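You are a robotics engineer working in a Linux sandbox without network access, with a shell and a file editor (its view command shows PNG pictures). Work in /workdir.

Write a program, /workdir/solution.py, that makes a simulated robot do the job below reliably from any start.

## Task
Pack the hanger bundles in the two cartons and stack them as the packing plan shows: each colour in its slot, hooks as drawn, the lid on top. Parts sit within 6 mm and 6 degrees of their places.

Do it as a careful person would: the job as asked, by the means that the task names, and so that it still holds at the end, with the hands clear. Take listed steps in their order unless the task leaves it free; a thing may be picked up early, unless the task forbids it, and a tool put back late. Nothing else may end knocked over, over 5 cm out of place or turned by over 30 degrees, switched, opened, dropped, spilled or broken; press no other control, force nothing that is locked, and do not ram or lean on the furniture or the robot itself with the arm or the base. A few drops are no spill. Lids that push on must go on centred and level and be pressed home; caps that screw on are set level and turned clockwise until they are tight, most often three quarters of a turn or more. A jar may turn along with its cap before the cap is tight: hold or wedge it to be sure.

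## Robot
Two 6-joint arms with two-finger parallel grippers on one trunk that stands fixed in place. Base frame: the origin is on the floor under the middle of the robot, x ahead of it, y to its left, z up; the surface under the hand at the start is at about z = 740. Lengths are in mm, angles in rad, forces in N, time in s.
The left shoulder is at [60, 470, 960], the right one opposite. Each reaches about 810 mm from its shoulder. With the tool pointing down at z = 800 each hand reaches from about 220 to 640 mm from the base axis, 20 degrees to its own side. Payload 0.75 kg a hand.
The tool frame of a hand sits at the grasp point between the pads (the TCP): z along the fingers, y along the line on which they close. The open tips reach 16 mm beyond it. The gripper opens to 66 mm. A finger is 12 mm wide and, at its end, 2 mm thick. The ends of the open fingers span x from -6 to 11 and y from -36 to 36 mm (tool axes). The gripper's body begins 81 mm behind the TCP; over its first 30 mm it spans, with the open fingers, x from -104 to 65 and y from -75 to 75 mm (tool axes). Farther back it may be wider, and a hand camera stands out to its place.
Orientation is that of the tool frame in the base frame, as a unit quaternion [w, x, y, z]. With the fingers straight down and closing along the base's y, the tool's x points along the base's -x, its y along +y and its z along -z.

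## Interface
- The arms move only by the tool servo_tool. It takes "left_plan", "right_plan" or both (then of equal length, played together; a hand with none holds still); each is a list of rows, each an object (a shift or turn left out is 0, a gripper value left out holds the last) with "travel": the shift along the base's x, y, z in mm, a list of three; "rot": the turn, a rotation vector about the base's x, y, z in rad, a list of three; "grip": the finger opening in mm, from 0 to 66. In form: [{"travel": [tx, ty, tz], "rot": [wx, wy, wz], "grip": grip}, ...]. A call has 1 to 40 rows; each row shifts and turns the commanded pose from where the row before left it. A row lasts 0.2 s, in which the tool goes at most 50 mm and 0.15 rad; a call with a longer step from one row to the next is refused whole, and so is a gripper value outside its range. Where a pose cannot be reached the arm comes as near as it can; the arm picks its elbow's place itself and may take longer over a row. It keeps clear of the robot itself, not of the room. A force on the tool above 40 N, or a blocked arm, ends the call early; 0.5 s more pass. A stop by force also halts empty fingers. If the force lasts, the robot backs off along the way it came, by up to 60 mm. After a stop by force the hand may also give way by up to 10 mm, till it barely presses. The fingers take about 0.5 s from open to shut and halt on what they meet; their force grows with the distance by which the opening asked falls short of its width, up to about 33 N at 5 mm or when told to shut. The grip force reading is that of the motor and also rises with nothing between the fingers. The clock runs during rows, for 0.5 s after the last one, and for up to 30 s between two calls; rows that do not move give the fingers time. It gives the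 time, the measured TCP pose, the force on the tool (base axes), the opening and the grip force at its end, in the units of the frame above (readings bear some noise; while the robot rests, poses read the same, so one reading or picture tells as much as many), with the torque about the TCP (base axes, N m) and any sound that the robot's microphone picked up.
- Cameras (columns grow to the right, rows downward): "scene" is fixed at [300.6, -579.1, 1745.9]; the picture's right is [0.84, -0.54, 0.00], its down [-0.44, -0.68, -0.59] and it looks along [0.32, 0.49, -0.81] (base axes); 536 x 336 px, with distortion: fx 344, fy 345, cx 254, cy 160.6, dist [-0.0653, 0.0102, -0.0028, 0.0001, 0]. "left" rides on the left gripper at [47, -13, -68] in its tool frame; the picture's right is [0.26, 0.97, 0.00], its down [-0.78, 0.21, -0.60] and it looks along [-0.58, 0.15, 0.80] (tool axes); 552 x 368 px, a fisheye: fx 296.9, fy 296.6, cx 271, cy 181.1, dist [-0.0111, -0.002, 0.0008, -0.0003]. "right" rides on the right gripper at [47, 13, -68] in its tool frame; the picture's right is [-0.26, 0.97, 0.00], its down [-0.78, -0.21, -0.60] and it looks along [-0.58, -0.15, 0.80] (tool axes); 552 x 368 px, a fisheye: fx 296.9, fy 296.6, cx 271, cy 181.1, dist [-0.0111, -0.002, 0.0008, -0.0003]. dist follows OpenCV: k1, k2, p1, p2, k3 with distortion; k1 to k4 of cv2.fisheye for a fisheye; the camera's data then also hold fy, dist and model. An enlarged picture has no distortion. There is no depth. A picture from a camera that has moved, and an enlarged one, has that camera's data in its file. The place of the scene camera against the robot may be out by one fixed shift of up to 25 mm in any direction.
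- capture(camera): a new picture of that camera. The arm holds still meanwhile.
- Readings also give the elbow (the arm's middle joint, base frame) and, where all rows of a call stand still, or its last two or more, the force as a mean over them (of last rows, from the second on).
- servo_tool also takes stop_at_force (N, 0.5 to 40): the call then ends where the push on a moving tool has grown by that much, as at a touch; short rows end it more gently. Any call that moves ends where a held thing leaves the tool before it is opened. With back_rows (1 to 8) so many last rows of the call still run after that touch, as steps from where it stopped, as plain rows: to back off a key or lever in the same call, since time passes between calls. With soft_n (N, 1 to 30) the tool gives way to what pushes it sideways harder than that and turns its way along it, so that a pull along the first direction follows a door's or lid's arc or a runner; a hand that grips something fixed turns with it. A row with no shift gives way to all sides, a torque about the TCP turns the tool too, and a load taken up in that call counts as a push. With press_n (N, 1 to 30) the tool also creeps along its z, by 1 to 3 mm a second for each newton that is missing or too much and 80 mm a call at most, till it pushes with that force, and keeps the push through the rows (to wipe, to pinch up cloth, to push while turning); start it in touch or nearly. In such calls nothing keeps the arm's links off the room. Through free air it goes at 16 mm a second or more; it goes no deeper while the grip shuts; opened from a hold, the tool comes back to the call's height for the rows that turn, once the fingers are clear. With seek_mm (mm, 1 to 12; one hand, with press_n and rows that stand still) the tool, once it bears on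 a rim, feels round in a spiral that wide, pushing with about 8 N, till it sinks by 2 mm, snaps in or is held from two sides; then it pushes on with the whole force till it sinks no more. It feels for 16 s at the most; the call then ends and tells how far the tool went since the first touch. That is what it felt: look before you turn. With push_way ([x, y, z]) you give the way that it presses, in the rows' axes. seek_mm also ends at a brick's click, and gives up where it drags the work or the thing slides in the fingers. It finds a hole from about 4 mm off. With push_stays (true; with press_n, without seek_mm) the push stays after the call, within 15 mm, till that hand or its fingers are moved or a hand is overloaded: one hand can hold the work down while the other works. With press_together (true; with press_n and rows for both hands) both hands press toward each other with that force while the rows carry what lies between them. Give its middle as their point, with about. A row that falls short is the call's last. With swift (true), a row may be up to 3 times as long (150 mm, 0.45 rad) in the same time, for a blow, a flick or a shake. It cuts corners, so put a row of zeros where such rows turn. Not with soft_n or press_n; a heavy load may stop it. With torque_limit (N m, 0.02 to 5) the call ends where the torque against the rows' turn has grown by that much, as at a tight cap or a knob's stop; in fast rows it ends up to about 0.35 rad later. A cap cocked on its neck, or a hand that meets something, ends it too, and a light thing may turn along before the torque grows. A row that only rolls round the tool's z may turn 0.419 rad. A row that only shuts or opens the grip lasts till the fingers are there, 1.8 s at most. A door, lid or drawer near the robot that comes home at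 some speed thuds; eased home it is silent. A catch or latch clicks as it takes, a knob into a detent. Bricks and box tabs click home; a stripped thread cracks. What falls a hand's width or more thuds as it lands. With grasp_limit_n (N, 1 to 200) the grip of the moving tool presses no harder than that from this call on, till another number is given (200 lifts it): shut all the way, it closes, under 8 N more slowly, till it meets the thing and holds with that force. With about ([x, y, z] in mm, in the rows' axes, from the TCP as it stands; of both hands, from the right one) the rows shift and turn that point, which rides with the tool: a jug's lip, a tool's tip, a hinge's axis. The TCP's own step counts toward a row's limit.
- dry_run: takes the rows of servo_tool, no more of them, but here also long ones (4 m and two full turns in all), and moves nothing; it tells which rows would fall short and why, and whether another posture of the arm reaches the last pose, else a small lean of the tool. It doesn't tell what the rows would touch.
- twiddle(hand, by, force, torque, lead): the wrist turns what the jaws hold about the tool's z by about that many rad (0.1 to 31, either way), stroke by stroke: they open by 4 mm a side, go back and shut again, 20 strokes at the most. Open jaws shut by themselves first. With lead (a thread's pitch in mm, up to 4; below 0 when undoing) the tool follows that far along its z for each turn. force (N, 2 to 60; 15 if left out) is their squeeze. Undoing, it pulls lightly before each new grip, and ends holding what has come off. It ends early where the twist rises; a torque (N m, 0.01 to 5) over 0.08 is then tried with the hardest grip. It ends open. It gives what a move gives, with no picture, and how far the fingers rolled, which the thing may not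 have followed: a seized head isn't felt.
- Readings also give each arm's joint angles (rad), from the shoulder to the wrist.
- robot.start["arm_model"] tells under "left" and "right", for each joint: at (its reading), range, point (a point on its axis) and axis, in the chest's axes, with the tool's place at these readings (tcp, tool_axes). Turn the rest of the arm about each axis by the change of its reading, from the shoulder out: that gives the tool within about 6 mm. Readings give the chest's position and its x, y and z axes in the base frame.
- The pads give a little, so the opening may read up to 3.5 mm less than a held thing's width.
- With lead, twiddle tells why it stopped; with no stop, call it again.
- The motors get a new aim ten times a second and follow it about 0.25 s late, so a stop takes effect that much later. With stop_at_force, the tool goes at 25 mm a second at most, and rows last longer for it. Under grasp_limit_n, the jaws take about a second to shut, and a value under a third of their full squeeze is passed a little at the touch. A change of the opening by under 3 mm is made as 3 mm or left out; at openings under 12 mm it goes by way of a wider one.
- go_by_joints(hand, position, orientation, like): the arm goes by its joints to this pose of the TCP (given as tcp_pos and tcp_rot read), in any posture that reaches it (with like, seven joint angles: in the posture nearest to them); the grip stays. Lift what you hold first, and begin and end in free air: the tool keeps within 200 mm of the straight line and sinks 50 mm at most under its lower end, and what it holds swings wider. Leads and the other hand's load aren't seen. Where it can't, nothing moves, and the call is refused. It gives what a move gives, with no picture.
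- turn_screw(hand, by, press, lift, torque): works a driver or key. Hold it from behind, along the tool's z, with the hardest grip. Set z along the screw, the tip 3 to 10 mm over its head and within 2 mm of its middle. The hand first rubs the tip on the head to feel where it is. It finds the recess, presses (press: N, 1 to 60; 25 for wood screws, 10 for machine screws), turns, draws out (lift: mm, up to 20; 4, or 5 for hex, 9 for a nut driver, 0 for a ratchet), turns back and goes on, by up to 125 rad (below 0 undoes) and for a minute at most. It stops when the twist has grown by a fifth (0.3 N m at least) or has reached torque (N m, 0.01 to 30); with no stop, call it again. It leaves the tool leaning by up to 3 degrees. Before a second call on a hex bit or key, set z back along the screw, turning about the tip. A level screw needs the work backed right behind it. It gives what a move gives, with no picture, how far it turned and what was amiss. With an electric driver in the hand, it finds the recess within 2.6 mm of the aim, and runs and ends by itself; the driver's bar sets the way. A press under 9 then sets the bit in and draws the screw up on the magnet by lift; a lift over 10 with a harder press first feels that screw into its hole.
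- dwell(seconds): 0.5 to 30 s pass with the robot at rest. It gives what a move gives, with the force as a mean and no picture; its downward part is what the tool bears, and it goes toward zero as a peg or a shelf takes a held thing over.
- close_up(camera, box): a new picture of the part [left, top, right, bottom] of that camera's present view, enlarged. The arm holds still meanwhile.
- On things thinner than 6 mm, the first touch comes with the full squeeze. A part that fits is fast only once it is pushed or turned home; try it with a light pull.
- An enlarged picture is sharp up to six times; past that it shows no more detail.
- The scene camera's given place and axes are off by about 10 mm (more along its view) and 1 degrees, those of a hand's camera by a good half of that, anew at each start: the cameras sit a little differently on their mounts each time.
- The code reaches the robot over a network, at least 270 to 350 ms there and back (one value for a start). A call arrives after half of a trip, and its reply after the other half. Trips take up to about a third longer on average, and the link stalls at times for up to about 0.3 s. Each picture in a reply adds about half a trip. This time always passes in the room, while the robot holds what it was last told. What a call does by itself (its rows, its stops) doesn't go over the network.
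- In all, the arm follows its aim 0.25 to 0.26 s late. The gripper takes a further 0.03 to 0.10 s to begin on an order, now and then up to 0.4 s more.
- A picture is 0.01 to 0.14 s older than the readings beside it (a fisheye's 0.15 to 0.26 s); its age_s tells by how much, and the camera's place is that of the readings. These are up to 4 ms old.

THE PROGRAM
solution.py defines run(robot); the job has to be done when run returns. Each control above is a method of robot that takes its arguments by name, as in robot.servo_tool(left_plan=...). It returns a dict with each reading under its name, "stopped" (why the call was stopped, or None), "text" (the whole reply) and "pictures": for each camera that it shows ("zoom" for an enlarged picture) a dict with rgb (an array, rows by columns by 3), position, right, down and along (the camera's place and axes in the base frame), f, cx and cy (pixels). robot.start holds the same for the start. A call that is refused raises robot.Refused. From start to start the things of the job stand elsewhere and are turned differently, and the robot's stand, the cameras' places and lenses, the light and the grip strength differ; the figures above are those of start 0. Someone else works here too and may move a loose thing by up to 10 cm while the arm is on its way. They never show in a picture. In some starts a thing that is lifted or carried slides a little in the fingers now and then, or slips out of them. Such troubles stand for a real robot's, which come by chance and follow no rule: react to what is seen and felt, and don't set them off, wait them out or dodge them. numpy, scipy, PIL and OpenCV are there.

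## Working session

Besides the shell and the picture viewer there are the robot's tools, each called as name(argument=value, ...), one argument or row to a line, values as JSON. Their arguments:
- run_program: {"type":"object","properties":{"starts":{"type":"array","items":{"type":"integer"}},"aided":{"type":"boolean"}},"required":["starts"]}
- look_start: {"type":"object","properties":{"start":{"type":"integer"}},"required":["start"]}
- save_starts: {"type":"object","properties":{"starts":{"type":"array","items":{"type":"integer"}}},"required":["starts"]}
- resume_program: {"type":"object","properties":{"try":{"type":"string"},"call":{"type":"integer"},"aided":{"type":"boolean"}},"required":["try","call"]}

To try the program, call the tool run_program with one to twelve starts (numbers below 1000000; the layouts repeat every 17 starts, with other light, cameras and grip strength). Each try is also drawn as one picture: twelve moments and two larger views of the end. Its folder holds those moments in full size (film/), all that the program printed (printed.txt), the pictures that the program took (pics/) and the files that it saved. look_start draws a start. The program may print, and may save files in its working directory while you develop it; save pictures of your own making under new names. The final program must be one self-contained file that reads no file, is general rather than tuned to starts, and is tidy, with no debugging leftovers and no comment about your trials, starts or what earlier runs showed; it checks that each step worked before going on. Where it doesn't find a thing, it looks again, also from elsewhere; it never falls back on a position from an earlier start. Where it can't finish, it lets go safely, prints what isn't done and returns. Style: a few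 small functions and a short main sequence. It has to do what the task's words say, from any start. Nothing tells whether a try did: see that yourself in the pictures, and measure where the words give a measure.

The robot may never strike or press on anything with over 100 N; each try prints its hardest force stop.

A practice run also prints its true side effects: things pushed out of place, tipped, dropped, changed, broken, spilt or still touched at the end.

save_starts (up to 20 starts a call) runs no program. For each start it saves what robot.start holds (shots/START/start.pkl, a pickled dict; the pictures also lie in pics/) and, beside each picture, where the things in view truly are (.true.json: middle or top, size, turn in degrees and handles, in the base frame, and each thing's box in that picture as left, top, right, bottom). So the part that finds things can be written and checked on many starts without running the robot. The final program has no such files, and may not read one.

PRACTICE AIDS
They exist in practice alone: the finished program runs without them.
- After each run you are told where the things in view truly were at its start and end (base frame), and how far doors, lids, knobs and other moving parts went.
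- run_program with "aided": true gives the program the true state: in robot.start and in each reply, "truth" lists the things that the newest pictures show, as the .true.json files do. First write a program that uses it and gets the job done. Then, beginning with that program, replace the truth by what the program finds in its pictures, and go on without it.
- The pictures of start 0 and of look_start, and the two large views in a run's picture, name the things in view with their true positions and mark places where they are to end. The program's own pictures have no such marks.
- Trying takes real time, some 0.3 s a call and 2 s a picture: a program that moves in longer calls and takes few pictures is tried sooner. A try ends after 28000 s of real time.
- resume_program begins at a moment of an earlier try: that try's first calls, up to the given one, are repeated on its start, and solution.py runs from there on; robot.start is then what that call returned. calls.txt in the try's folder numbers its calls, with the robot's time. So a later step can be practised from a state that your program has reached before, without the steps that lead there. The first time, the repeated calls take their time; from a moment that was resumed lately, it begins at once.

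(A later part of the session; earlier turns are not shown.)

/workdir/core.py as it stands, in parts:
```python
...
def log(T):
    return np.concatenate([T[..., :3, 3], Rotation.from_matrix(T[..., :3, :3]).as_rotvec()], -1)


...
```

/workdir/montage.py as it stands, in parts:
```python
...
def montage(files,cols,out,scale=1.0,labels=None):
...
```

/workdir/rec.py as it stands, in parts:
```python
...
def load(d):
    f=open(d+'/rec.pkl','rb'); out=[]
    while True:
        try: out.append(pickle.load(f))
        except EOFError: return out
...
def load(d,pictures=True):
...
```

```bash
cd /workdir && sed -n '/SURVEY/,$p' runs/016_start33/log.txt | cut -c1-220 | grep -v "try " | head -80
```

```text
 52  145 SURVEY views [12, 10] worst 1.8 bad 0 plan True hooks {0: 20} cpu 23
 52  145 lower carton: left tilt 0 roll 0 at [-136.   -3.] from [517.  77.] -> GOAL [356.  56. 740. -90.] aside 0
 56  157   before |l -low 0.08/11! v[2.1] |s -low 0.07/24!! v[2.1]
 56  157       lower moved [-0.0 -0.0 0.5 0.0 -0.0 -0.0] err [-54.8 82.5 0.0] yaw 1.2 tilt 0/0.0 low 740/740
 56  157 !!! RECOVER the lower carton is not seen where it should be width 30.0 err [-54.8 82.5 0.0] yaw 1.2 tilt 0/0.0 low 740/740
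 57  159 !!! lose lower carton
 59  163     |s
 60  163 lower carton: left tilt 0 roll 0 at [-136.   -3.] from [455. 155.] -> GOAL [356.  56. 740. -90.] aside 0
 62  169   before |l +low 0.78/101 v[0.7]
 62  169       lower moved [-0.1 0.0 -0.0 0.0 0.1 0.0] err [0.9 -0.7 0.0] yaw 0.4 tilt 0/0.1 low 740/740
 64  172   near |l +low 0.75/76 v[1.0]
 64  172       lower moved [0.2 -0.4 0.2 -0.0 -0.0 -0.1] err [0.6 0.1 -0.1] yaw 0.5 tilt 0/0.0 low 740/740
 69  176   held |l +low 0.90/45 v[5.0] |s +low 0.98/317 v[1.1]
 69  176       lower moved [-3.2 0.9 -2.1 -0.1 1.3 0.0] err [1.2 -1.3 0.2] yaw 0.3 tilt 2/2.0 low 774/774
 72  181   over |l +low 0.90/46 v[5.2] |s +low 0.84/228 v[0.7]
 72  181       lower moved [-1.4 -1.8 -1.0 -0.2 0.5 0.2] err [1.0 0.9 -0.8] yaw -0.1 tilt 0/0.8 low 756/756
 76  187   down from [0.6 0.8 0.4] to [0.6 0.8 2.1 0.2 -0.2 0.0] w 4.6 f [1.5, -1.7, 5.2] err [0.8 -0.0 -1.1] yaw 0.1 tilt 0/0.3 low 740/741
 79  191   after |l +low 0.72/93 v[0.9]
 79  191       lower moved [0.2 0.6 0.1 -0.0 0.0 -0.3] err [1.2 0.2 -0.1] yaw 0.4 tilt 0/0.0 low 740/740
 79  191 blue bundle: right tilt 35 roll 0 at [ 5. -0.] from [ 451. -237.] -> GOAL [430.  55. 779. -90.] aside -49
 82  201   before w 27.0 err [0.7 -0.0 0.4] yaw -0.7 tilt 0/0.0 low 744/744
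 90  212   held w 13.7 err [0.6 0.1 0.3] yaw -0.6 tilt 0/0.2 low 885/885
 92  215   over |r +low 0.97/97 v[1.1]
 92  215       lower moved [0.7 -0.1 -0.1 0.0 -0.1 -0.1] err [0.4 0.0 0.2] yaw 0.4 tilt 0/0.0 low 740/740
 92  215   over w 13.7 err [-0.5 -0.2 -0.2] yaw -0.5 tilt 1/0.6 low 907/908
 95  221   down from [0.8 0.6 1.7] to [-0.9 -1.0 1.0 0.1 0.2 0.2] w 13.7 f [2.0, 3.0, 1.4] err [-0.5 -0.1 0.6] yaw 0.2 tilt 1/0.2 low 779/780
 98  224   after err [-0.1 0.6 0.8] yaw -0.7 tilt 0/0.0 low 753/753 {'blue': 6, 'white': 1}
 98  224 blue bundle: right tilt 35 roll 0 at [ 5. -0.] from [ 334. -243.] -> GOAL [406.  55. 779. -90.] aside -24
100  228   before w 26.8 err [-1.9 -0.0 0.2] yaw -0.7 tilt 0/0.0 low 744/744
105  235   held w 13.9 err [-1.6 -0.5 0.0] yaw -0.7 tilt 0/0.3 low 885/885
107  239   over |r +low 0.96/99 v[1.1]
107  239       lower moved [1.1 -0.2 0.1 0.0 -0.1 0.1] err [-0.9 0.4 0.3] yaw 0.2 tilt 0/0.0 low 740/740
107  239   over w 12.9 err [0.1 0.3 3.1] yaw 0.3 tilt 0/0.4 low 912/909
111  246   down from [0.5 0.5 1.8] to [-0.5 0.7 0.7 0.1 0.0 -0.0] w 12.9 f [2.1, 2.9, 1.4] err [0.4 -1.0 3.1] yaw 0.2 tilt 0/0.1 low 781/779
114  249   after err [-0.1 -0.9 0.7] yaw 0.3 tilt 0/0.0 low 753/753 {'blue': 4}
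114  249 pink bundle: right tilt 28 roll 0 at [ 4. -0.] from [ 507. -234.] -> GOAL [382.  54. 779. -90.] aside -24
116  252   before w 27.0 err [1.1 0.0 0.3] yaw -0.7 tilt 0/0.0 low 744/744
126  265   held w 14.4 err [1.1 -0.8 0.6] yaw -0.5 tilt 0/0.2 low 883/883
128  269   over |r +low 0.97/111 v[0.9]
128  269       lower moved [-0.4 -0.0 0.2 -0.0 0.0 -0.0] err [0.1 -0.4 0.0] yaw 0.3 tilt 0/0.0 low 740/740
128  269   over w 14.4 err [0.5 -0.7 0.4] yaw -0.8 tilt 1/0.6 low 907/907
131  275   down from [0.5 0.4 0.5] to [-0.7 -0.4 0.9 -0.2 0.2 0.2] w 14.4 f [2.7, 3.0, 1.7] err [1.4 -1.7 0.6] yaw 0.1 tilt 0/0.3 low 780/780
134  278   after err [1.0 -2.0 0.5] yaw 0.3 tilt 0/0.0 low 753/753 {'pink': 4, 'gold': 1}
134  278 white bundle: right tilt 28 roll 0 at [ 4. -0.] from [ 478. -236.] -> GOAL [358.  55. 779. -90.] aside 0
136  282   before w 27.4 err [0.7 -0.0 0.2] yaw -0.7 tilt 0/0.0 low 744/744
141  288   held w 13.5 err [0.8 0.8 0.8] yaw -0.7 tilt 0/0.3 low 812/812
143  292   over |r +low 0.97/111 v[0.9]
143  292       lower moved [0.1 0.2 -0.0 -0.0 -0.0 -0.1] err [-0.0 -0.9 0.1] yaw 0.3 tilt 0/0.0 low 740/740
143  292   over w 13.5 err [0.5 0.0 0.0] yaw -0.8 tilt 1/0.6 low 907/908
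146  298   down from [0.0 0.7 0.1] to [1.1 -1.0 -0.7 -0.2 -0.2 -0.0] w 13.5 f [2.2, 2.3, 2.3] err [0.1 -0.1 0.3] yaw -0.6 tilt 1/0.3 low 777/778
149  301   after err [1.1 -1.1 0.7] yaw -0.7 tilt 0/0.0 low 753/753 {'white': 4, 'gold': 1}
149  301 white bundle: right tilt 28 roll 0 at [ 4. -0.] from [ 362. -241.] -> GOAL [334.  55. 779. -90.] aside 0
151  304   before w 27.6 unlisted?
156  312   held w 13.7 unlisted?
158  316   over |r +low 0.93/111 v[0.9]
158  316       lower moved [0.1 -0.1 0.1 -0.0 -0.0 -0.1] err [0.1 -0.8 0.1] yaw 0.4 tilt 0/0.0 low 740/740
158  316   over w 12.9 unlisted?
160  321 !!! RECOVER the right arm was stopped: stopped in row 5 (right hand): the force on the tool passed its limit at 41 N (the readings are from after the stop); the commanded pose is now the measured one width 11.2 
162  326   over w 11.2 unlisted?
165  331   !! STANDS from [0.2 0.6 0.8] to [1.4 6.7 27.9 1.4 0.9 -0.1] w 11.0 f [1.1, -6.4, 15.1] unlisted?
166  332   over w 10.6 unlisted?
172  337 !!! believed [ 501.  -235.4  797.9  -87.1   -0.8   -1.1] lies []
172  337 TROUBLE Traceback (most recent call last):
  File "solution.py", line 1477, in bring
    self.put(arm, thing, station)
    ~~~~~~~~^^^^^^^^^^^^^^^^^^^^^
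  File "solution.py", line 1414, in put
    arm.settle(tool(1, aside), (1.5 if shape is BUNDLE else .9, .9, 2.5), thing.offset, shape.feet)
    ~~~~~~~~~~^^^^^^^^^^^^^^^^^^^^^^^^^^^^^^^^^^^^^^^^^^^^^^^^^^^^^^^^^^^^^^^^^^^^^^^^^^^^^^^^^^^^^
  File "solution.py", line 297, in settle
    self.go(T)
    ~~~~~~~^^^
  File "solution.py", line 290, in go
    self.follow(path, speed, **options)
    ~~~~~~~~~~~^^^^^^^^^^^^^^^^^^^^^^^^
  File "solution.py", line 266, in follow
    raise Trouble(f'the {self.name} arm was stopped: {stopped}')
<run_path>.Trouble: the right arm was stopped: stopped in row 5 (right hand): the force on the tool passed its limit at 41 N (the readings are from after the stop); the commanded pose is now the measured one

During handling of the above exception, another exception occurred:
```

```bash
cd /workdir && export OMP_NUM_THREADS=1 && cat > show.py <<'E'
"""show.py run n1 n2 ... : montage of the pictures taken at these call numbers (as in log.txt)"""
import sys,rec; from montage import montage
d=sys.argv[1]; ns=[int(a) for a in sys.argv[2:] if a[0]!='-']; L=rec.load(d); F=[]
if '-r' in sys.argv: ns=range(ns[0],ns[1]+1)
for n,name,kw,r in L:
    if n in ns and name in('capture','close_up'): F.append((n,list(r['pictures'].values())[0]['file']))
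montage([f for n,f in F],min(3,len(F)),'v/a.png',1 if len(F)<7 else .85,[n for n,f in F]); print([n for n,f in F])
E
python3 show.py runs/016_start33 151 172 -r; python3 - <<'E'
import rec,numpy as np
for n,name,kw,r in rec.load('/workdir/runs/016_start33'):
    if 152<=n<=170 and name=='servo_tool': print(n,len(kw['right_plan']),np.sum([x.get('travel',[0,0,0]) for x in kw['right_plan']],0).round(1),r['right_tcp_pos'],r['right_force'],r['right_width'],r['right_grasp_force'],(r.get('text') or '')[:0],r['stopped'] and r['stopped'][:30])
E
```

```text
[151, 156, 158, 170, 171, 172]
152 5 [ -2.7  21.9 -51.1] [364.3, -254.2, 876.2] [1.5, 0.5, 3.3] 27.6 0.0  None
153 2 [ -0.    6.7 -11.6] [363.6, -248.1, 863.9] [0.3, -1.3, 3.4] 20.3 0.1  None
154 1 [0 0 0] [363.5, -247.5, 863.0] [-1.3, -2.4, 6.4] 13.9 33.1  None
155 9 [ -0.6   1.1 161.1] [361.9, -246.2, 1006.2] [-1.0, 0.0, -8.0] 13.7 33.0  None
157 12 [-27.8 293.1  12.9] [336.1, 45.6, 1025.4] [-8.4, -13.2, -7.2] 12.9 33.4  None
159 7 [ -0.2   0.3 -99.8] [333.8, 56.8, 978.3] [0.8, 4.6, 25.9] 11.6 33.0  None
160 5 [  3.5 -10.4 -33.9] [334.2, 57.0, 978.5] [2.4, 3.8, 3.8] 11.2 33.0  stopped in row 5 (right hand):
161 5 [-4.  -9.7 75.2] [331.0, 49.8, 1028.5] [-1.2, 0.4, -8.2] 11.2 33.3  None
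162 14 [ 179.  -288.8 -137.5] [508.3, -241.4, 925.5] [3.0, 0.5, 0.9] 11.2 33.2  None
163 2 [ 0.3  0.1 -6.6] [508.6, -241.0, 919.0] [2.5, 0.0, 1.3] 11.2 33.0  None
164 3 [  0.3  -0.2 -15. ] [510.2, -242.1, 908.0] [1.7, -0.9, 5.3] 11.0 33.2  None
165 3 [ -1.9   2.8 -18.1] [512.9, -244.3, 901.3] [1.1, -6.4, 15.1] 11.0 33.0  None
166 3 [-0.3  2.6 55.9] [504.8, -239.0, 917.1] [-2.4, -1.1, -7.2] 10.6 32.9  None
167 1 [0 0 0] [505.6, -238.7, 922.0] [3.4, 0.3, -2.4] 23.8 0.0  None
168 5 [ -1.  -29.8  54. ] [506.0, -265.1, 975.0] [-2.3, 0.2, -4.8] 23.8 0.0  None
```

View /workdir/v/a.png

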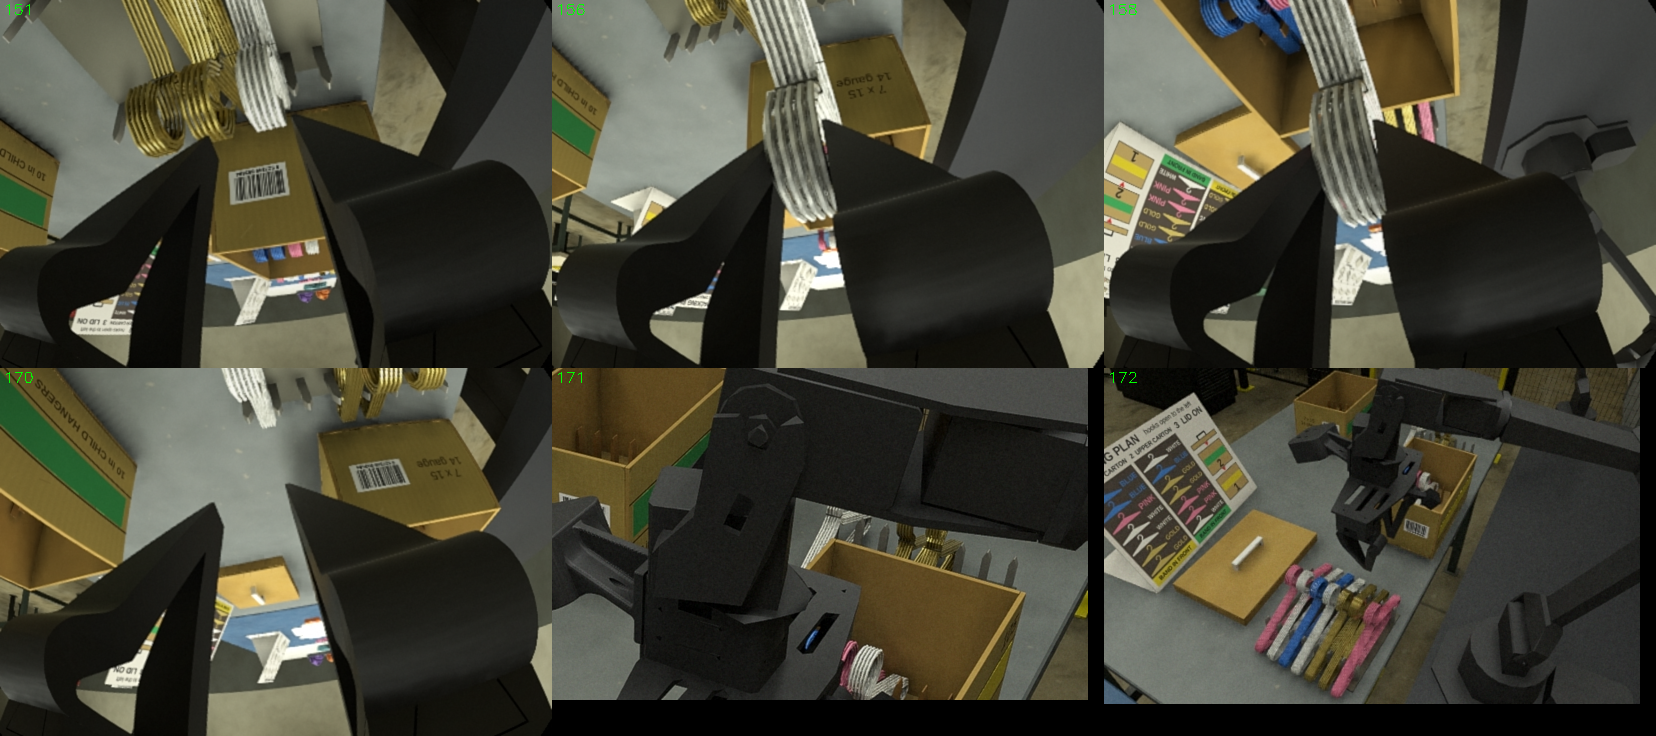

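```bash
cd /workdir; wc -l src/*.py; cat src/00* src/10_geometry.py src/20_arm.py src/30_shapes.py
```

```text
  144 src/10_geometry.py
  170 src/20_arm.py
  153 src/30_shapes.py
  163 src/40_vision.py
  104 src/50_survey.py
   59 src/55_finding.py
  246 src/60_planning.py
   65 src/65_reading.py
  260 src/70_scene.py
  153 src/80_job.py
 1517 total
"""Pack the hanger bundles into two cartons, stack the cartons and put the lid on."""
from collections import Counter, defaultdict
from contextlib import suppress
from itertools import islice

import cv2
import numpy as np
from scipy.sparse.csgraph import dijkstra
from scipy.spatial.transform import Rotation

# ------------------------------------------------------------------ geometry

X, Y, Z, RX, RY, RZ = range(6)
DEG = np.pi / 180
RANDOM = np.random.default_rng(0)


class Trouble(Exception):
    """A step that could not be done."""


def move(axis, value):
    """Shift along or turn about one axis, as 4x4 matrices."""
    value = np.asarray(value, float)
    T = np.zeros(value.shape + (4, 4)) + np.eye(4)
    if axis < RX:
        T[..., axis, 3] = value
    else:
        i, j = (axis + 1) % 3, (axis + 2) % 3
        T[..., i, i] = T[..., j, j] = np.cos(value)
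        T[..., j, i], T[..., i, j] = np.sin(value), -np.sin(value)
    return T


def pose(x=0, y=0, z=0, yaw=0):
    return move(X, x) @ move(Y, y) @ move(Z, z) @ move(RZ, yaw)


def frame(position, axes):
    T = np.eye(4)
    T[:3, :3], T[:3, 3] = Rotation.from_matrix(axes).as_matrix(), position
    return T


def inv(T):
    return np.linalg.inv(T)


def exp(twist):
    """Pose of a shift and a rotation vector."""
    twist = np.asarray(twist, float)
    T = np.zeros(twist.shape[:-1] + (4, 4)) + np.eye(4)
    T[..., :3, :3] = Rotation.from_rotvec(twist[..., 3:]).as_matrix()
    T[..., :3, 3] = twist[..., :3]
    return T


def log(T):
    return np.concatenate([T[..., :3, 3], Rotation.from_matrix(T[..., :3, :3]).as_rotvec()], -1)


def adjoint(T):
    """Carries twists from a frame into its parent."""
    A = np.zeros(T.shape[:-2] + (6, 6))
    A[..., :3, :3] = A[..., 3:, 3:] = T[..., :3, :3]
    A[..., :3, 3:] = np.cross(T[..., :3, 3:], T[..., :3, :3], axis=-2)
    return A


def carried(T, cov):
    """The covariance of a twist, carried from a frame into its parent."""
    return adjoint(T) @ cov @ np.swapaxes(adjoint(T), -1, -2)


def apply(T, points):
    return np.asarray(points) @ np.swapaxes(T[..., :3, :3], -1, -2) + T[..., None, :3, 3]


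def norm(v):
    return np.linalg.norm(v, axis=-1)


def wrap(angle):
    return (angle + np.pi) % (2 * np.pi) - np.pi


def yaw_of(T):
    return np.arctan2(T[..., 1, 0], T[..., 0, 0])


def spread(x, y, z, rx, ry, rz):
    """Covariance of a twist from standard deviations in mm and degrees."""
    return np.diag(np.array([x, y, z, rx * DEG, ry * DEG, rz * DEG]) ** 2)


def between(A, B, step=12):
    """Poses on the straight way from A to B."""
    shift, turn = B[:3, 3] - A[:3, 3], log(inv(A) @ B)[3:]
    share = np.linspace(0, 1, 2 + int(max(norm(shift), 250 * norm(turn)) / step))[:, None]
    T = A @ exp(np.c_[0 * share * shift, share * turn])
    T[:, :3, 3] += share * shift
    return T


def raised(T, height):
    return move(Z, height) @ T


def grid(xs, ys, zs):
    return np.stack(np.meshgrid(xs, ys, zs), -1).reshape(-1, 3)


def box(x, y, z):
    """The matrix that maps the cube from -1 to 1 on the box with these ranges."""
    T = np.diag([*abs(np.diff([x, y, z])[:, 0]) / 2, 1])
    T[:3, 3] = np.mean([x, y, z], 1)
    return T


def half_sizes(boxes):
    return np.linalg.norm(boxes[..., :3, :3], axis=-2)


def grown(boxes, margin):
    return boxes * np.append(1 + margin / half_sizes(boxes), 1)


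def surface(boxes, step):
    """A grid of points on the faces of boxes."""
    points = []
    for T in boxes:
        grid = np.stack(np.meshgrid(*[np.linspace(-1, 1, 2 + int(2 * h / step)) for h in half_sizes(T)]), -1)
        points.append(apply(T, grid[abs(grid).max(-1) == 1]))
    return np.vstack(points)


def gaps(points, boxes):
    """How far points lie outside the nearest of the boxes."""
    flat = np.vstack([points.reshape(-1, 3).T, np.ones(points.size // 3)]).astype(np.float32)
    halves = half_sizes(boxes)[..., None].astype(np.float32)
    least = np.full(flat.shape[1], np.inf, np.float32)
    for rows, half in zip(inv(boxes)[:, :3].astype(np.float32) * halves, halves):
        least = np.minimum(least, (abs(rows @ flat) - half).max(0))
    return least.reshape(points.shape[:-1])


# ---------------------------------------------------------------------- arms

LINK_AXES = (X, Y, Z, RX, RY, RZ, RY, X, Z, RY, Z, RZ, RY, RZ, Z)
LINK_DOUBT = np.array([6, 6, 6, *np.full(2, .4 * DEG), *np.full(2, .6 * DEG), .5, .7, .6 * DEG, .7,
                       *np.full(3, 2.5 * DEG), .3])
JOINTS = [5, 6, 9, 11, 12, 13]
LOWEST = np.array([-170, -95, 32, -170, 17, -170]) * DEG
HIGHEST = np.array([170, 66, 160, 170, 120, 170]) * DEG
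MASSES = ((1, 6, (40, 0, 204), .79), (2, 9, (0, 0, 105), .32), (3, 9, (0, 0, 252), .41),
          (4, 12, (0, 0, 47), .115), (5, 14, (-12, 0, -107), .85))  # joint, link, place, kg
SOFTNESS = np.array([0, .2, .09, .5, .4, .5]) * DEG / 1000  # rad per N mm
UPPER_ARM = [box((-35, 75), (-45, 45), (-30, 330))]
FOREARM = [box((-28, 28), (-40, 40), (-30, 320))]
HAND = [box((-30, 30), (-35, 35), (-215, -111)), box((-25, 25), (-75, 75), (-111, -81)),
        box((25, 65), (-25, 25), (-111, -81)), box((38, 58), (-25, 25), (-81, -66)),
        box((-104, -25), (-25, 25), (-135, -83))]
FINGERS = [box((-6, 11), (-22, 22), (-5, 16)), box((-15, 17), (-33, 33), (-30, -5)),
           box((-23, 25), (-44, 44), (-81, -30))]


class Arm:
    """One arm: its calibrated kinematics and moves that make up for sag and friction."""
    jitter = spread(.4, .4, .4, .07, .07, .07)  # of its camera from one move to the next

    def __init__(self, robot, name):
        self.robot, self.name = robot, name
        self.side = 1 if name == 'left' else -1
        self.links = np.array([60, 470 * self.side, 960, 0, 0, 0, 0, 59.55, 300, 0, 300, 0, 0, 0, 199.75])
        self.error = np.zeros(21)  # of the 15 links and of the camera's mount
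        self.doubt = np.diag(np.r_[LINK_DOUBT, 6, 5, 6, np.full(3, .4 * DEG)] ** -2.)
        self.read(robot.start)
        self.aim = self.q - self.sag(self.q)
        self.stated_mount = inv(self.tool()) @ stated_pose(robot.start['pictures'][name])

    def frames(self, q, true=True):
        values = np.zeros(np.shape(q)[:-1] + (15,)) + self.links + self.error[:15] * true
        values[..., JOINTS] += q
        frames = [np.eye(4)]
        for k, axis in enumerate(LINK_AXES):
            frames.append(frames[-1] @ move(axis, values[..., k]))
        return np.stack(frames[1:], -3)

    def tool(self, q=None, true=True):
        return self.frames(self.q if q is None else q, true)[..., -1, :, :]

    def pose(self):
        return self.tool()

    def boxes(self):
        frames = self.frames(self.q)
        return np.vstack([frames[6] @ UPPER_ARM, frames[9] @ FOREARM, frames[14] @ (HAND + FINGERS)])

    def mount(self):
        return self.stated_mount @ exp(self.error[15:])

    def camera(self, q):
        """The camera's pose, and the twists by which each error moves it."""
        frames = self.frames(q)
        camera = frames[..., -1, :, :] @ self.mount()
        twists = np.swapaxes(adjoint(frames), -1, -2)[..., range(15), LINK_AXES, :]
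        return camera, np.concatenate([np.swapaxes(twists, -1, -2), adjoint(camera)], -1)

    def solve(self, T, true=True):
        """Joint angles for tool poses."""
        v = self.links + self.error[:15] * true
        T = inv(pose(*v[:3]) @ move(RX, v[3]) @ move(RY, v[4])) @ T
        wrist = T[..., :3, 3] - v[14] * T[..., :3, 2]
        upper, crank, fore = np.hypot(v[7], v[8]), np.arctan2(v[7], v[8]), v[10]
        bend = np.arccos(np.clip((norm(wrist) ** 2 - upper ** 2 - fore ** 2) / (2 * upper * fore), -1, 1))
        waist = np.arctan2(wrist[..., 1], wrist[..., 0])
        shoulder = (np.arctan2(norm(wrist[..., :2]), wrist[..., 2]) - crank
                    - np.arctan2(fore * np.sin(bend), upper + fore * np.cos(bend)))
        M = move(RY, -shoulder - bend - crank) @ move(RZ, -waist) @ T
        q = np.stack([waist, shoulder, bend + crank, np.arctan2(M[..., 1, 2], M[..., 0, 2]),
                      np.arccos(np.clip(M[..., 2, 2], -1, 1)), np.arctan2(M[..., 2, 1], -M[..., 2, 0])], -1)
        return wrap(q - v[JOINTS])

    def sag(self, q):
        """How far the arm's weight turns each joint."""
        frames, torque = self.frames(q, False), np.zeros(np.shape(q))
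        for last, link, place, mass in MASSES:
            centre = apply(frames[..., link, :, :], [place])[..., 0, :]
            for j, k in enumerate(JOINTS[:last + 1]):
                moment = np.cross(centre - frames[..., k, :3, 3], [0, 0, -9.81 * mass])
                torque[..., j] += (moment * frames[..., k, :3, LINK_AXES[k] - RX]).sum(-1)
        return torque * SOFTNESS

    def read(self, reply):
        turn = Rotation.from_quat(np.roll(reply[self.name + '_tcp_rot'], -1)).as_matrix()
        self.q = self.solve(frame(reply[self.name + '_tcp_pos'], turn), False)
        self.width = reply[self.name + '_width']

    def play(self, rows, **options):
        for i in range(0, len(rows), 40):
            reply = self.robot.servo_tool(**{self.name + '_plan': rows[i:i + 40]}, **options)
            self.read(reply)
            if reply['stopped']:
                self.aim = self.q - self.sag(self.q)
                return reply['stopped']

    def follow(self, path, speed=42, grip=None, rest=0):
        """Go through joint waypoints at about that many mm a row."""
        path = self.paced(np.vstack([self.q, path]), speed)
        sag = self.sag(path)
        friction = np.array([.14, .3, .42, .12, .21, .18]) * DEG + np.outer(.58 * abs(sag[:, 1]), np.eye(6)[1])
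        lead, aims = self.aim - path[0] + sag[0], [self.aim]
        for i in range(1, len(path)):
            lead = np.clip(lead + 6 * (path[i] - path[i - 1]), -friction[i], friction[i])
            aims.append(path[i] - sag[i] + lead)
        tools = self.tool(np.array(aims), False)
        rows = []
        for A, B in zip(tools, tools[1:]):
            travel, turn = B[:3, 3] - A[:3, 3], log(B @ inv(A))[3:]
            parts = int(max(norm(travel) / 49.5, norm(turn) / .148)) + 1
            rows += [{'travel': (travel / parts).tolist(), 'rot': (turn / parts).tolist()}] * parts
        if grip is not None:
            rows[0] = dict(rows[0], grip=float(grip))
        stopped = self.play(rows + [{}] * rest)
        if stopped:
            raise Trouble(f'the {self.name} arm was stopped: {stopped}')
        self.aim = aims[-1] + .7 * (self.q - path[-1])

    def paced(self, path, speed):
        """One waypoint a row, slower at the start, at corners and at the end."""
        parts = 2 + int(abs(np.diff(path, axis=0)).max() / .03)
        fine = np.vstack([np.linspace(a, b, parts) for a, b in zip(path, path[1:])])
        tools = self.tool(fine)
        steps = log(inv(tools[:-1]) @ tools[1:])
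        cost = np.maximum(np.maximum(norm(steps[:, :3]), 310 * norm(steps[:, 3:])),
                          220 * abs(np.diff(fine, axis=0)).max(1))
        ways = np.diff(path, axis=0) / (norm(np.diff(path, axis=0))[:, None] + 1e-9)
        cost[parts - 1::parts] += speed * np.minimum(norm(np.diff(ways, axis=0)), 1)
        way = np.r_[0, np.cumsum(cost + 1e-9)]
        count = int(way[-1] / speed + 1.8) + (way[-1] > 2 * speed)
        pace = np.minimum(np.minimum(np.arange(count), np.arange(count)[::-1]) + .7, 2)
        marks = np.r_[0, np.cumsum(pace)] * way[-1] / pace.sum()
        return np.array([np.interp(marks, way, joint) for joint in fine.T]).T

    def go(self, *tools, speed=25, **options):
        """Go straight from one tool pose to the next."""
        path = self.solve(np.vstack([between(A, B)[1:] for A, B in zip((self.tool(), *tools), tools)]))
        if not within_reach(path, 6 * DEG).all():
            raise Trouble(f'the {self.name} arm cannot reach')
        self.follow(path, speed, **options)

    def settle(self, T, slack, hold=np.eye(4), points=((0, 0, 0),)):
        """Correct until points in a frame on the tool are within that many mm, along its axes, of their places."""
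        for _ in range(5):
            if (abs(apply(inv(T @ hold) @ self.tool() @ hold, points) - points) < slack).all():
                return
            self.go(T)

    def grip(self, width, **options):
        self.play([{'grip': float(width)}], **options)


def within_reach(q, spare=0):
    return ((q > LOWEST - spare) & (q < HIGHEST + spare / 2)).all(-1)


def strain(q):
    """Grows towards the joints' limits."""
    room = np.minimum(q - LOWEST, HIGHEST - q) / (np.array([20, 15, 22, 25, 20, 25]) * DEG)
    return np.where(within_reach(q), 2 * (np.clip(1 - room, 0, 1) ** 2).sum(-1), np.inf)


def stated_pose(picture):
    return frame(picture['position'], np.array([picture['right'], picture['down'], picture['along']]).T)


# -------------------------------------------------------------------- shapes

TABLE, TURNS = 740, (0, np.pi)
ORANGE, WARM, LIGHT, BLUE, PINK, GOLD, WHITE, OWN = range(8)  # picture channels
COLOURS = {'blue': BLUE, 'pink': PINK, 'gold': GOLD, 'white': WHITE}
TINTS = {'blue': (.43, .06, -.2), 'pink': (-.24, .33, -.05), 'gold': (-.41, -.16, .34), 'white': (-.07, -.05, .06),
         'yellow': (-.68, -.31, .65), 'green': (.06, -.72, .32)}  # in the channels BLUE, PINK and GOLD
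CARTON_HIGH, NESTED, LID_SEAT = 152, 144, 130  # heights over a carton's foot
FLOOR, TOOTH_TIPS, SLOT_PITCH = 13, 66, 24.4
RACK_FLOOR, RACK_TIPS, RACK_PITCH = 4, 52, 29
RACK_SLOTS = pose(0, np.arange(-3, 4) * RACK_PITCH, RACK_FLOOR)
CARD_LEAN = move(RX, -30 * DEG)
FINGER = np.array([  # z, least x, most x, inner y, outer y of a shut finger
    (16, -1.5, 8.35, 0, 2), (-20, -14.4, 15.7, 3.6, 17.6), (-34, -21, 23, 3.6, 24),
    (-50, -23, 25, 3.6, 29), (-81, -22, 22, 3.6, 29)])


def edge(a, b, inward, channel, bloom=.35, step=6, trim=3, radius=0):
    """Points on a straight edge: place, direction, the side that is higher in a channel, bloom in px, radius."""
    a, b = np.array(a, float), np.array(b, float)
    along = (b - a) / norm(b - a)
    points = np.linspace(a + trim * along, b - trim * along, max(2, int(norm(b - a) / step)))
    return np.c_[points, np.tile([*along, *inward, channel, bloom, radius], (len(points), 1))]


def outline(half, wide, z, inward, channel, *style):
    """The four edges of a level rectangle; inward gives (towards the middle, up)."""
    edges = []
    for s in (-1, 1):
        edges.append(edge((-half, s * wide, z), (half, s * wide, z), (0, -s * inward[0], inward[1]), channel, *style))
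        edges.append(edge((s * half, -wide, z), (s * half, wide, z), (-s * inward[0], 0, inward[1]), channel, *style))
    return edges


def pointing(x, y, z, heading, tilt=0, roll=0):
    """A tool pose that points down, tilted towards a heading; angles in degrees."""
    return pose(x, y, z, heading * DEG) @ move(RY, -tilt * DEG) @ move(RX, roll * DEG) @ np.diag([-1, 1, -1, 1])


def pinch(x, y, z, heading, tilt, depth, roll=0):
    """The tool pose at which the fingertips are that deep beyond a point."""
    return pointing(x, y, z, heading, tilt, roll) @ pose(-3.4, 0, depth - 16)


class Shape:
    """Edges to look for in pictures, boxes that hide them, and a hull to keep clear of."""

    def __init__(self, edges, boxes=(), hull=(), colours=-1, trust=.62):
        self.trust = trust  # the share of the edges that a view must show
        self.edges, self.boxes, self.hull = np.vstack(edges), np.reshape(boxes, (-1, 4, 4)), np.reshape(hull, (-1, 4, 4))
        self.colours = np.broadcast_to(colours, len(self.boxes))

    def placed(self, T, colour=LIGHT):
        """The shape in a parent frame, with its own colour known."""
        edges = self.edges.copy()
        edges[:, :9] = (edges[:, :9].reshape(-1, 3) @ T[:3, :3].T).reshape(-1, 9)
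        edges[:, :3] += T[:3, 3]
        edges[edges[:, 9] == OWN, 9] = colour
        return Shape([edges], T @ self.boxes, T @ self.hull, np.where(self.colours == OWN, colour, self.colours))

    def held_by(self, grasps, thick, openings, back, feet, give):
        """Add (tool pose, effort) pairs, the width when held, the openings on the way in, at the end of it and
        to let go, the run-up, the points that must go in first, and how it gives in the grip (tool axes)."""
        self.grasps, self.effort = (np.array(column) for column in zip(*grasps))
        self.squared, self.thick, self.back, self.give = self.grasps, thick, move(Z, -back), give
        self.wide, self.snug, self.loose = openings
        self.points, self.feet = surface(self.hull, 26), grid(*[(-half, half) for half in feet], 0)
        return self


def joined(shapes):
    return Shape([s.edges for s in shapes], np.vstack([s.boxes for s in shapes]), (), np.hstack([s.colours for s in shapes]))


def carton_shape():
    a, b, h, wall = 137.5, 90.65, CARTON_HIGH, 2.8
    edges = outline(a, b, h, (1, 0), ORANGE, .9) + outline(a - wall, b - wall, h, (-1, 0), ORANGE, .8)
    edges += outline(a, b, 7.5, (0, 1), WARM)
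    edges += [edge((s * a, t * b, 7.5), (s * a, t * b, h), (-s, -t, 0), WARM, step=10) for s in (-1, 1) for t in (-1, 1)]
    boxes = [box((-a, a), (s * b, s * (b - wall)), (7.5, h)) for s in (-1, 1)]
    boxes += [box((s * a, s * (a - wall)), (-b, b), (7.5, h)) for s in (-1, 1)]
    grasps = [(pose(yaw=side * np.pi / 2) @ pinch(along, out - 1, h, heading, tilt, 32), (tilt / 35) ** 2 + abs(along) / 35)
              for side, (half, out) in enumerate([(a, b), (b, a)] * 2) for along in (0, half - 48, 48 - half)
              for heading in (0, 180) for tilt in (0, 18, 32, 45, 55)]
    shape = Shape(edges, boxes + [box((-a, a), (-b, b), (7.5, FLOOR))], box((-139, 139), (-92, 92), (0, h)), WARM)
    return shape.held_by(grasps, 4.3, (30, 30, 26), 65, (a, b), spread(2, .8, 2.5, 2, 2.5, .8))


def lid_shape():
    a, b, h = 145, 98, 25.3
    boxes = [box((-a, a), (-b, b), (0, h)), box((-50, 50), (-7, 7), (h, 50))]
    rolls = (0, 10, -10, 18, -18, 25, -25)
    grasps = [(pinch(0, 0, 50, heading, tilt, 16, roll), (tilt / 40) ** 2 + (roll / 12) ** 2)
              for heading in (0, 180) for tilt in (0, 20, 35, 47) for roll in rolls]
    edges = outline(a, b, h, (1, 0), ORANGE, .1, 4)
    shape = Shape(edges, boxes, boxes).held_by(grasps, 14, (36, 36, 33), 50, (a, b), spread(2, 1, 2.5, 7, 2.5, 1))
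    shape.squared = shape.grasps[::len(rolls)].repeat(len(rolls), 0)  # the handle may square up with the pads
    return shape


def bundle_shape():
    half = [(0, 74), (12, 65.7), (119, 26.8), (124.6, 19), (123.5, 10.5), (116, 5.5), (0, 5.5)]
    hook = [(19 * np.cos(a), 105.5 + 19 * np.sin(a)) for a in np.linspace(-15, 195, 8) * DEG]
    edges, boxes = [], []
    for line in (half, np.multiply(half, (-1, 1)), [(0, 74), (0, 84.5)], hook):
        for (x0, z0), (x1, z1) in zip(line, line[1:]):
            T, length = pose(x0, 0, z0) @ move(RY, np.arctan2(z0 - z1, x1 - x0)), np.hypot(x1 - x0, z1 - z0)
            wires = [edge((0, 6.8 * s, 1.8 * t), (length, 6.8 * s, 1.8 * t), (0, -s, -t), OWN, 0, 6, 2, 1.1)
                     for s in (-1, 1) for t in (-1, 1)]
            edges.append(Shape(wires).placed(T, OWN).edges)
            boxes.append(T @ box((-.5, length + .5), (-7.9, 7.9), (-2.9, 2.9)))
    for x, z, radius, way in ((0, 105.5, 21.7, 1), (0, 105.5, 21.7, -1), (116, 15.5, 11.8, -1), (-116, 15.5, 11.8, 1)):
        edges.append(edge((x, -8, z), (x, 8, z), (way, 0, 0), OWN, 0, 3, 1.2, radius))
    hull = [box((-130, 130), (-8.5, 8.5), (0, 66)), box((-26, 26), (-8.5, 8.5), (66, 127))]
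    grasps = [(pinch(0, 0, 105, heading, tilt, 2), (tilt / 35) ** 2 + (tilt / 48) ** 8)
              for heading in (0, 180) for tilt in (0, 10, 20, 28, 35, 41, 46, 51)]
    return Shape(edges, boxes, hull, OWN, .35).held_by(grasps, 14.5, (27, 20, 24), 60, (78, 0), spread(2.5, .3, 3, .2, 1, .2))


def rack_shape():
    teeth = [box((x - 6, x + 6), (y - 2, y + 2), (0, RACK_TIPS)) for x in (-78, 78) for y in (np.arange(8) - 3.5) * RACK_PITCH]
    return Shape([np.zeros((0, 12))], teeth, box((-105, 105), (-112, 112), (0, RACK_TIPS)), trust=.33)


def card_shape():
    def rectangle(left, right, low, high, s):
        return [edge((x, 0, low), (x, 0, high), (t * s, 0, 0), WHITE, 0, 9) for x, t in ((left, 1), (right, -1))] + [
            edge((left, 0, z), (right, 0, z), (0, 0, t * s), WHITE, 0, 9) for z, t in ((low, 1), (high, -1))]

    edges = rectangle(-211, 211, 0, 303, 1) + rectangle(-202, -62.5, 10, 249, -1) + rectangle(-53.5, 86, 10, 249, -1)
    edges += rectangle(103, 196, 32, 98, -1) + rectangle(103, 196, 110, 176, -1)
    sheet = Shape(edges, box((-211, 211), (0, 2), (0, 303)), box((-215, 215), (-2, 110), (0, 305)))
    return sheet.placed(CARD_LEAN)


def fingers_shape(width):
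    edges = []
    for s in (-1, 1):
        (z0, lo0, hi0, in0, out0), (z1, lo1, hi1, in1, out1) = FINGER[:2] + np.array([0, 0, 0, 1, 1]) * width / 2
        edges.append(edge((hi0, s * out0, z0), (hi1, s * out1, z1), (1, s, 0), LIGHT, 0, 2))
        edges.append(edge((lo0, s * in0, z0), (lo1, s * in1, z1), (-1, -s, 0), LIGHT, 0, 2))
        edges.append(edge((lo0, s * in0, z0), (hi0, s * in0, z0), (0, -s, 1), LIGHT, 0, 1, 1.5))
    return Shape(edges)


def finger_corners(width, s):
    return np.array([[(x, s * (y + width / 2), z) for x in (lo, hi) for y in (inner, outer)]
                     for z, lo, hi, inner, outer in FINGER])


CARTON, LID, BUNDLE, RACK, CARD = carton_shape(), lid_shape(), bundle_shape(), rack_shape(), card_shape()cat: 'src/00*': No such file or directory
```

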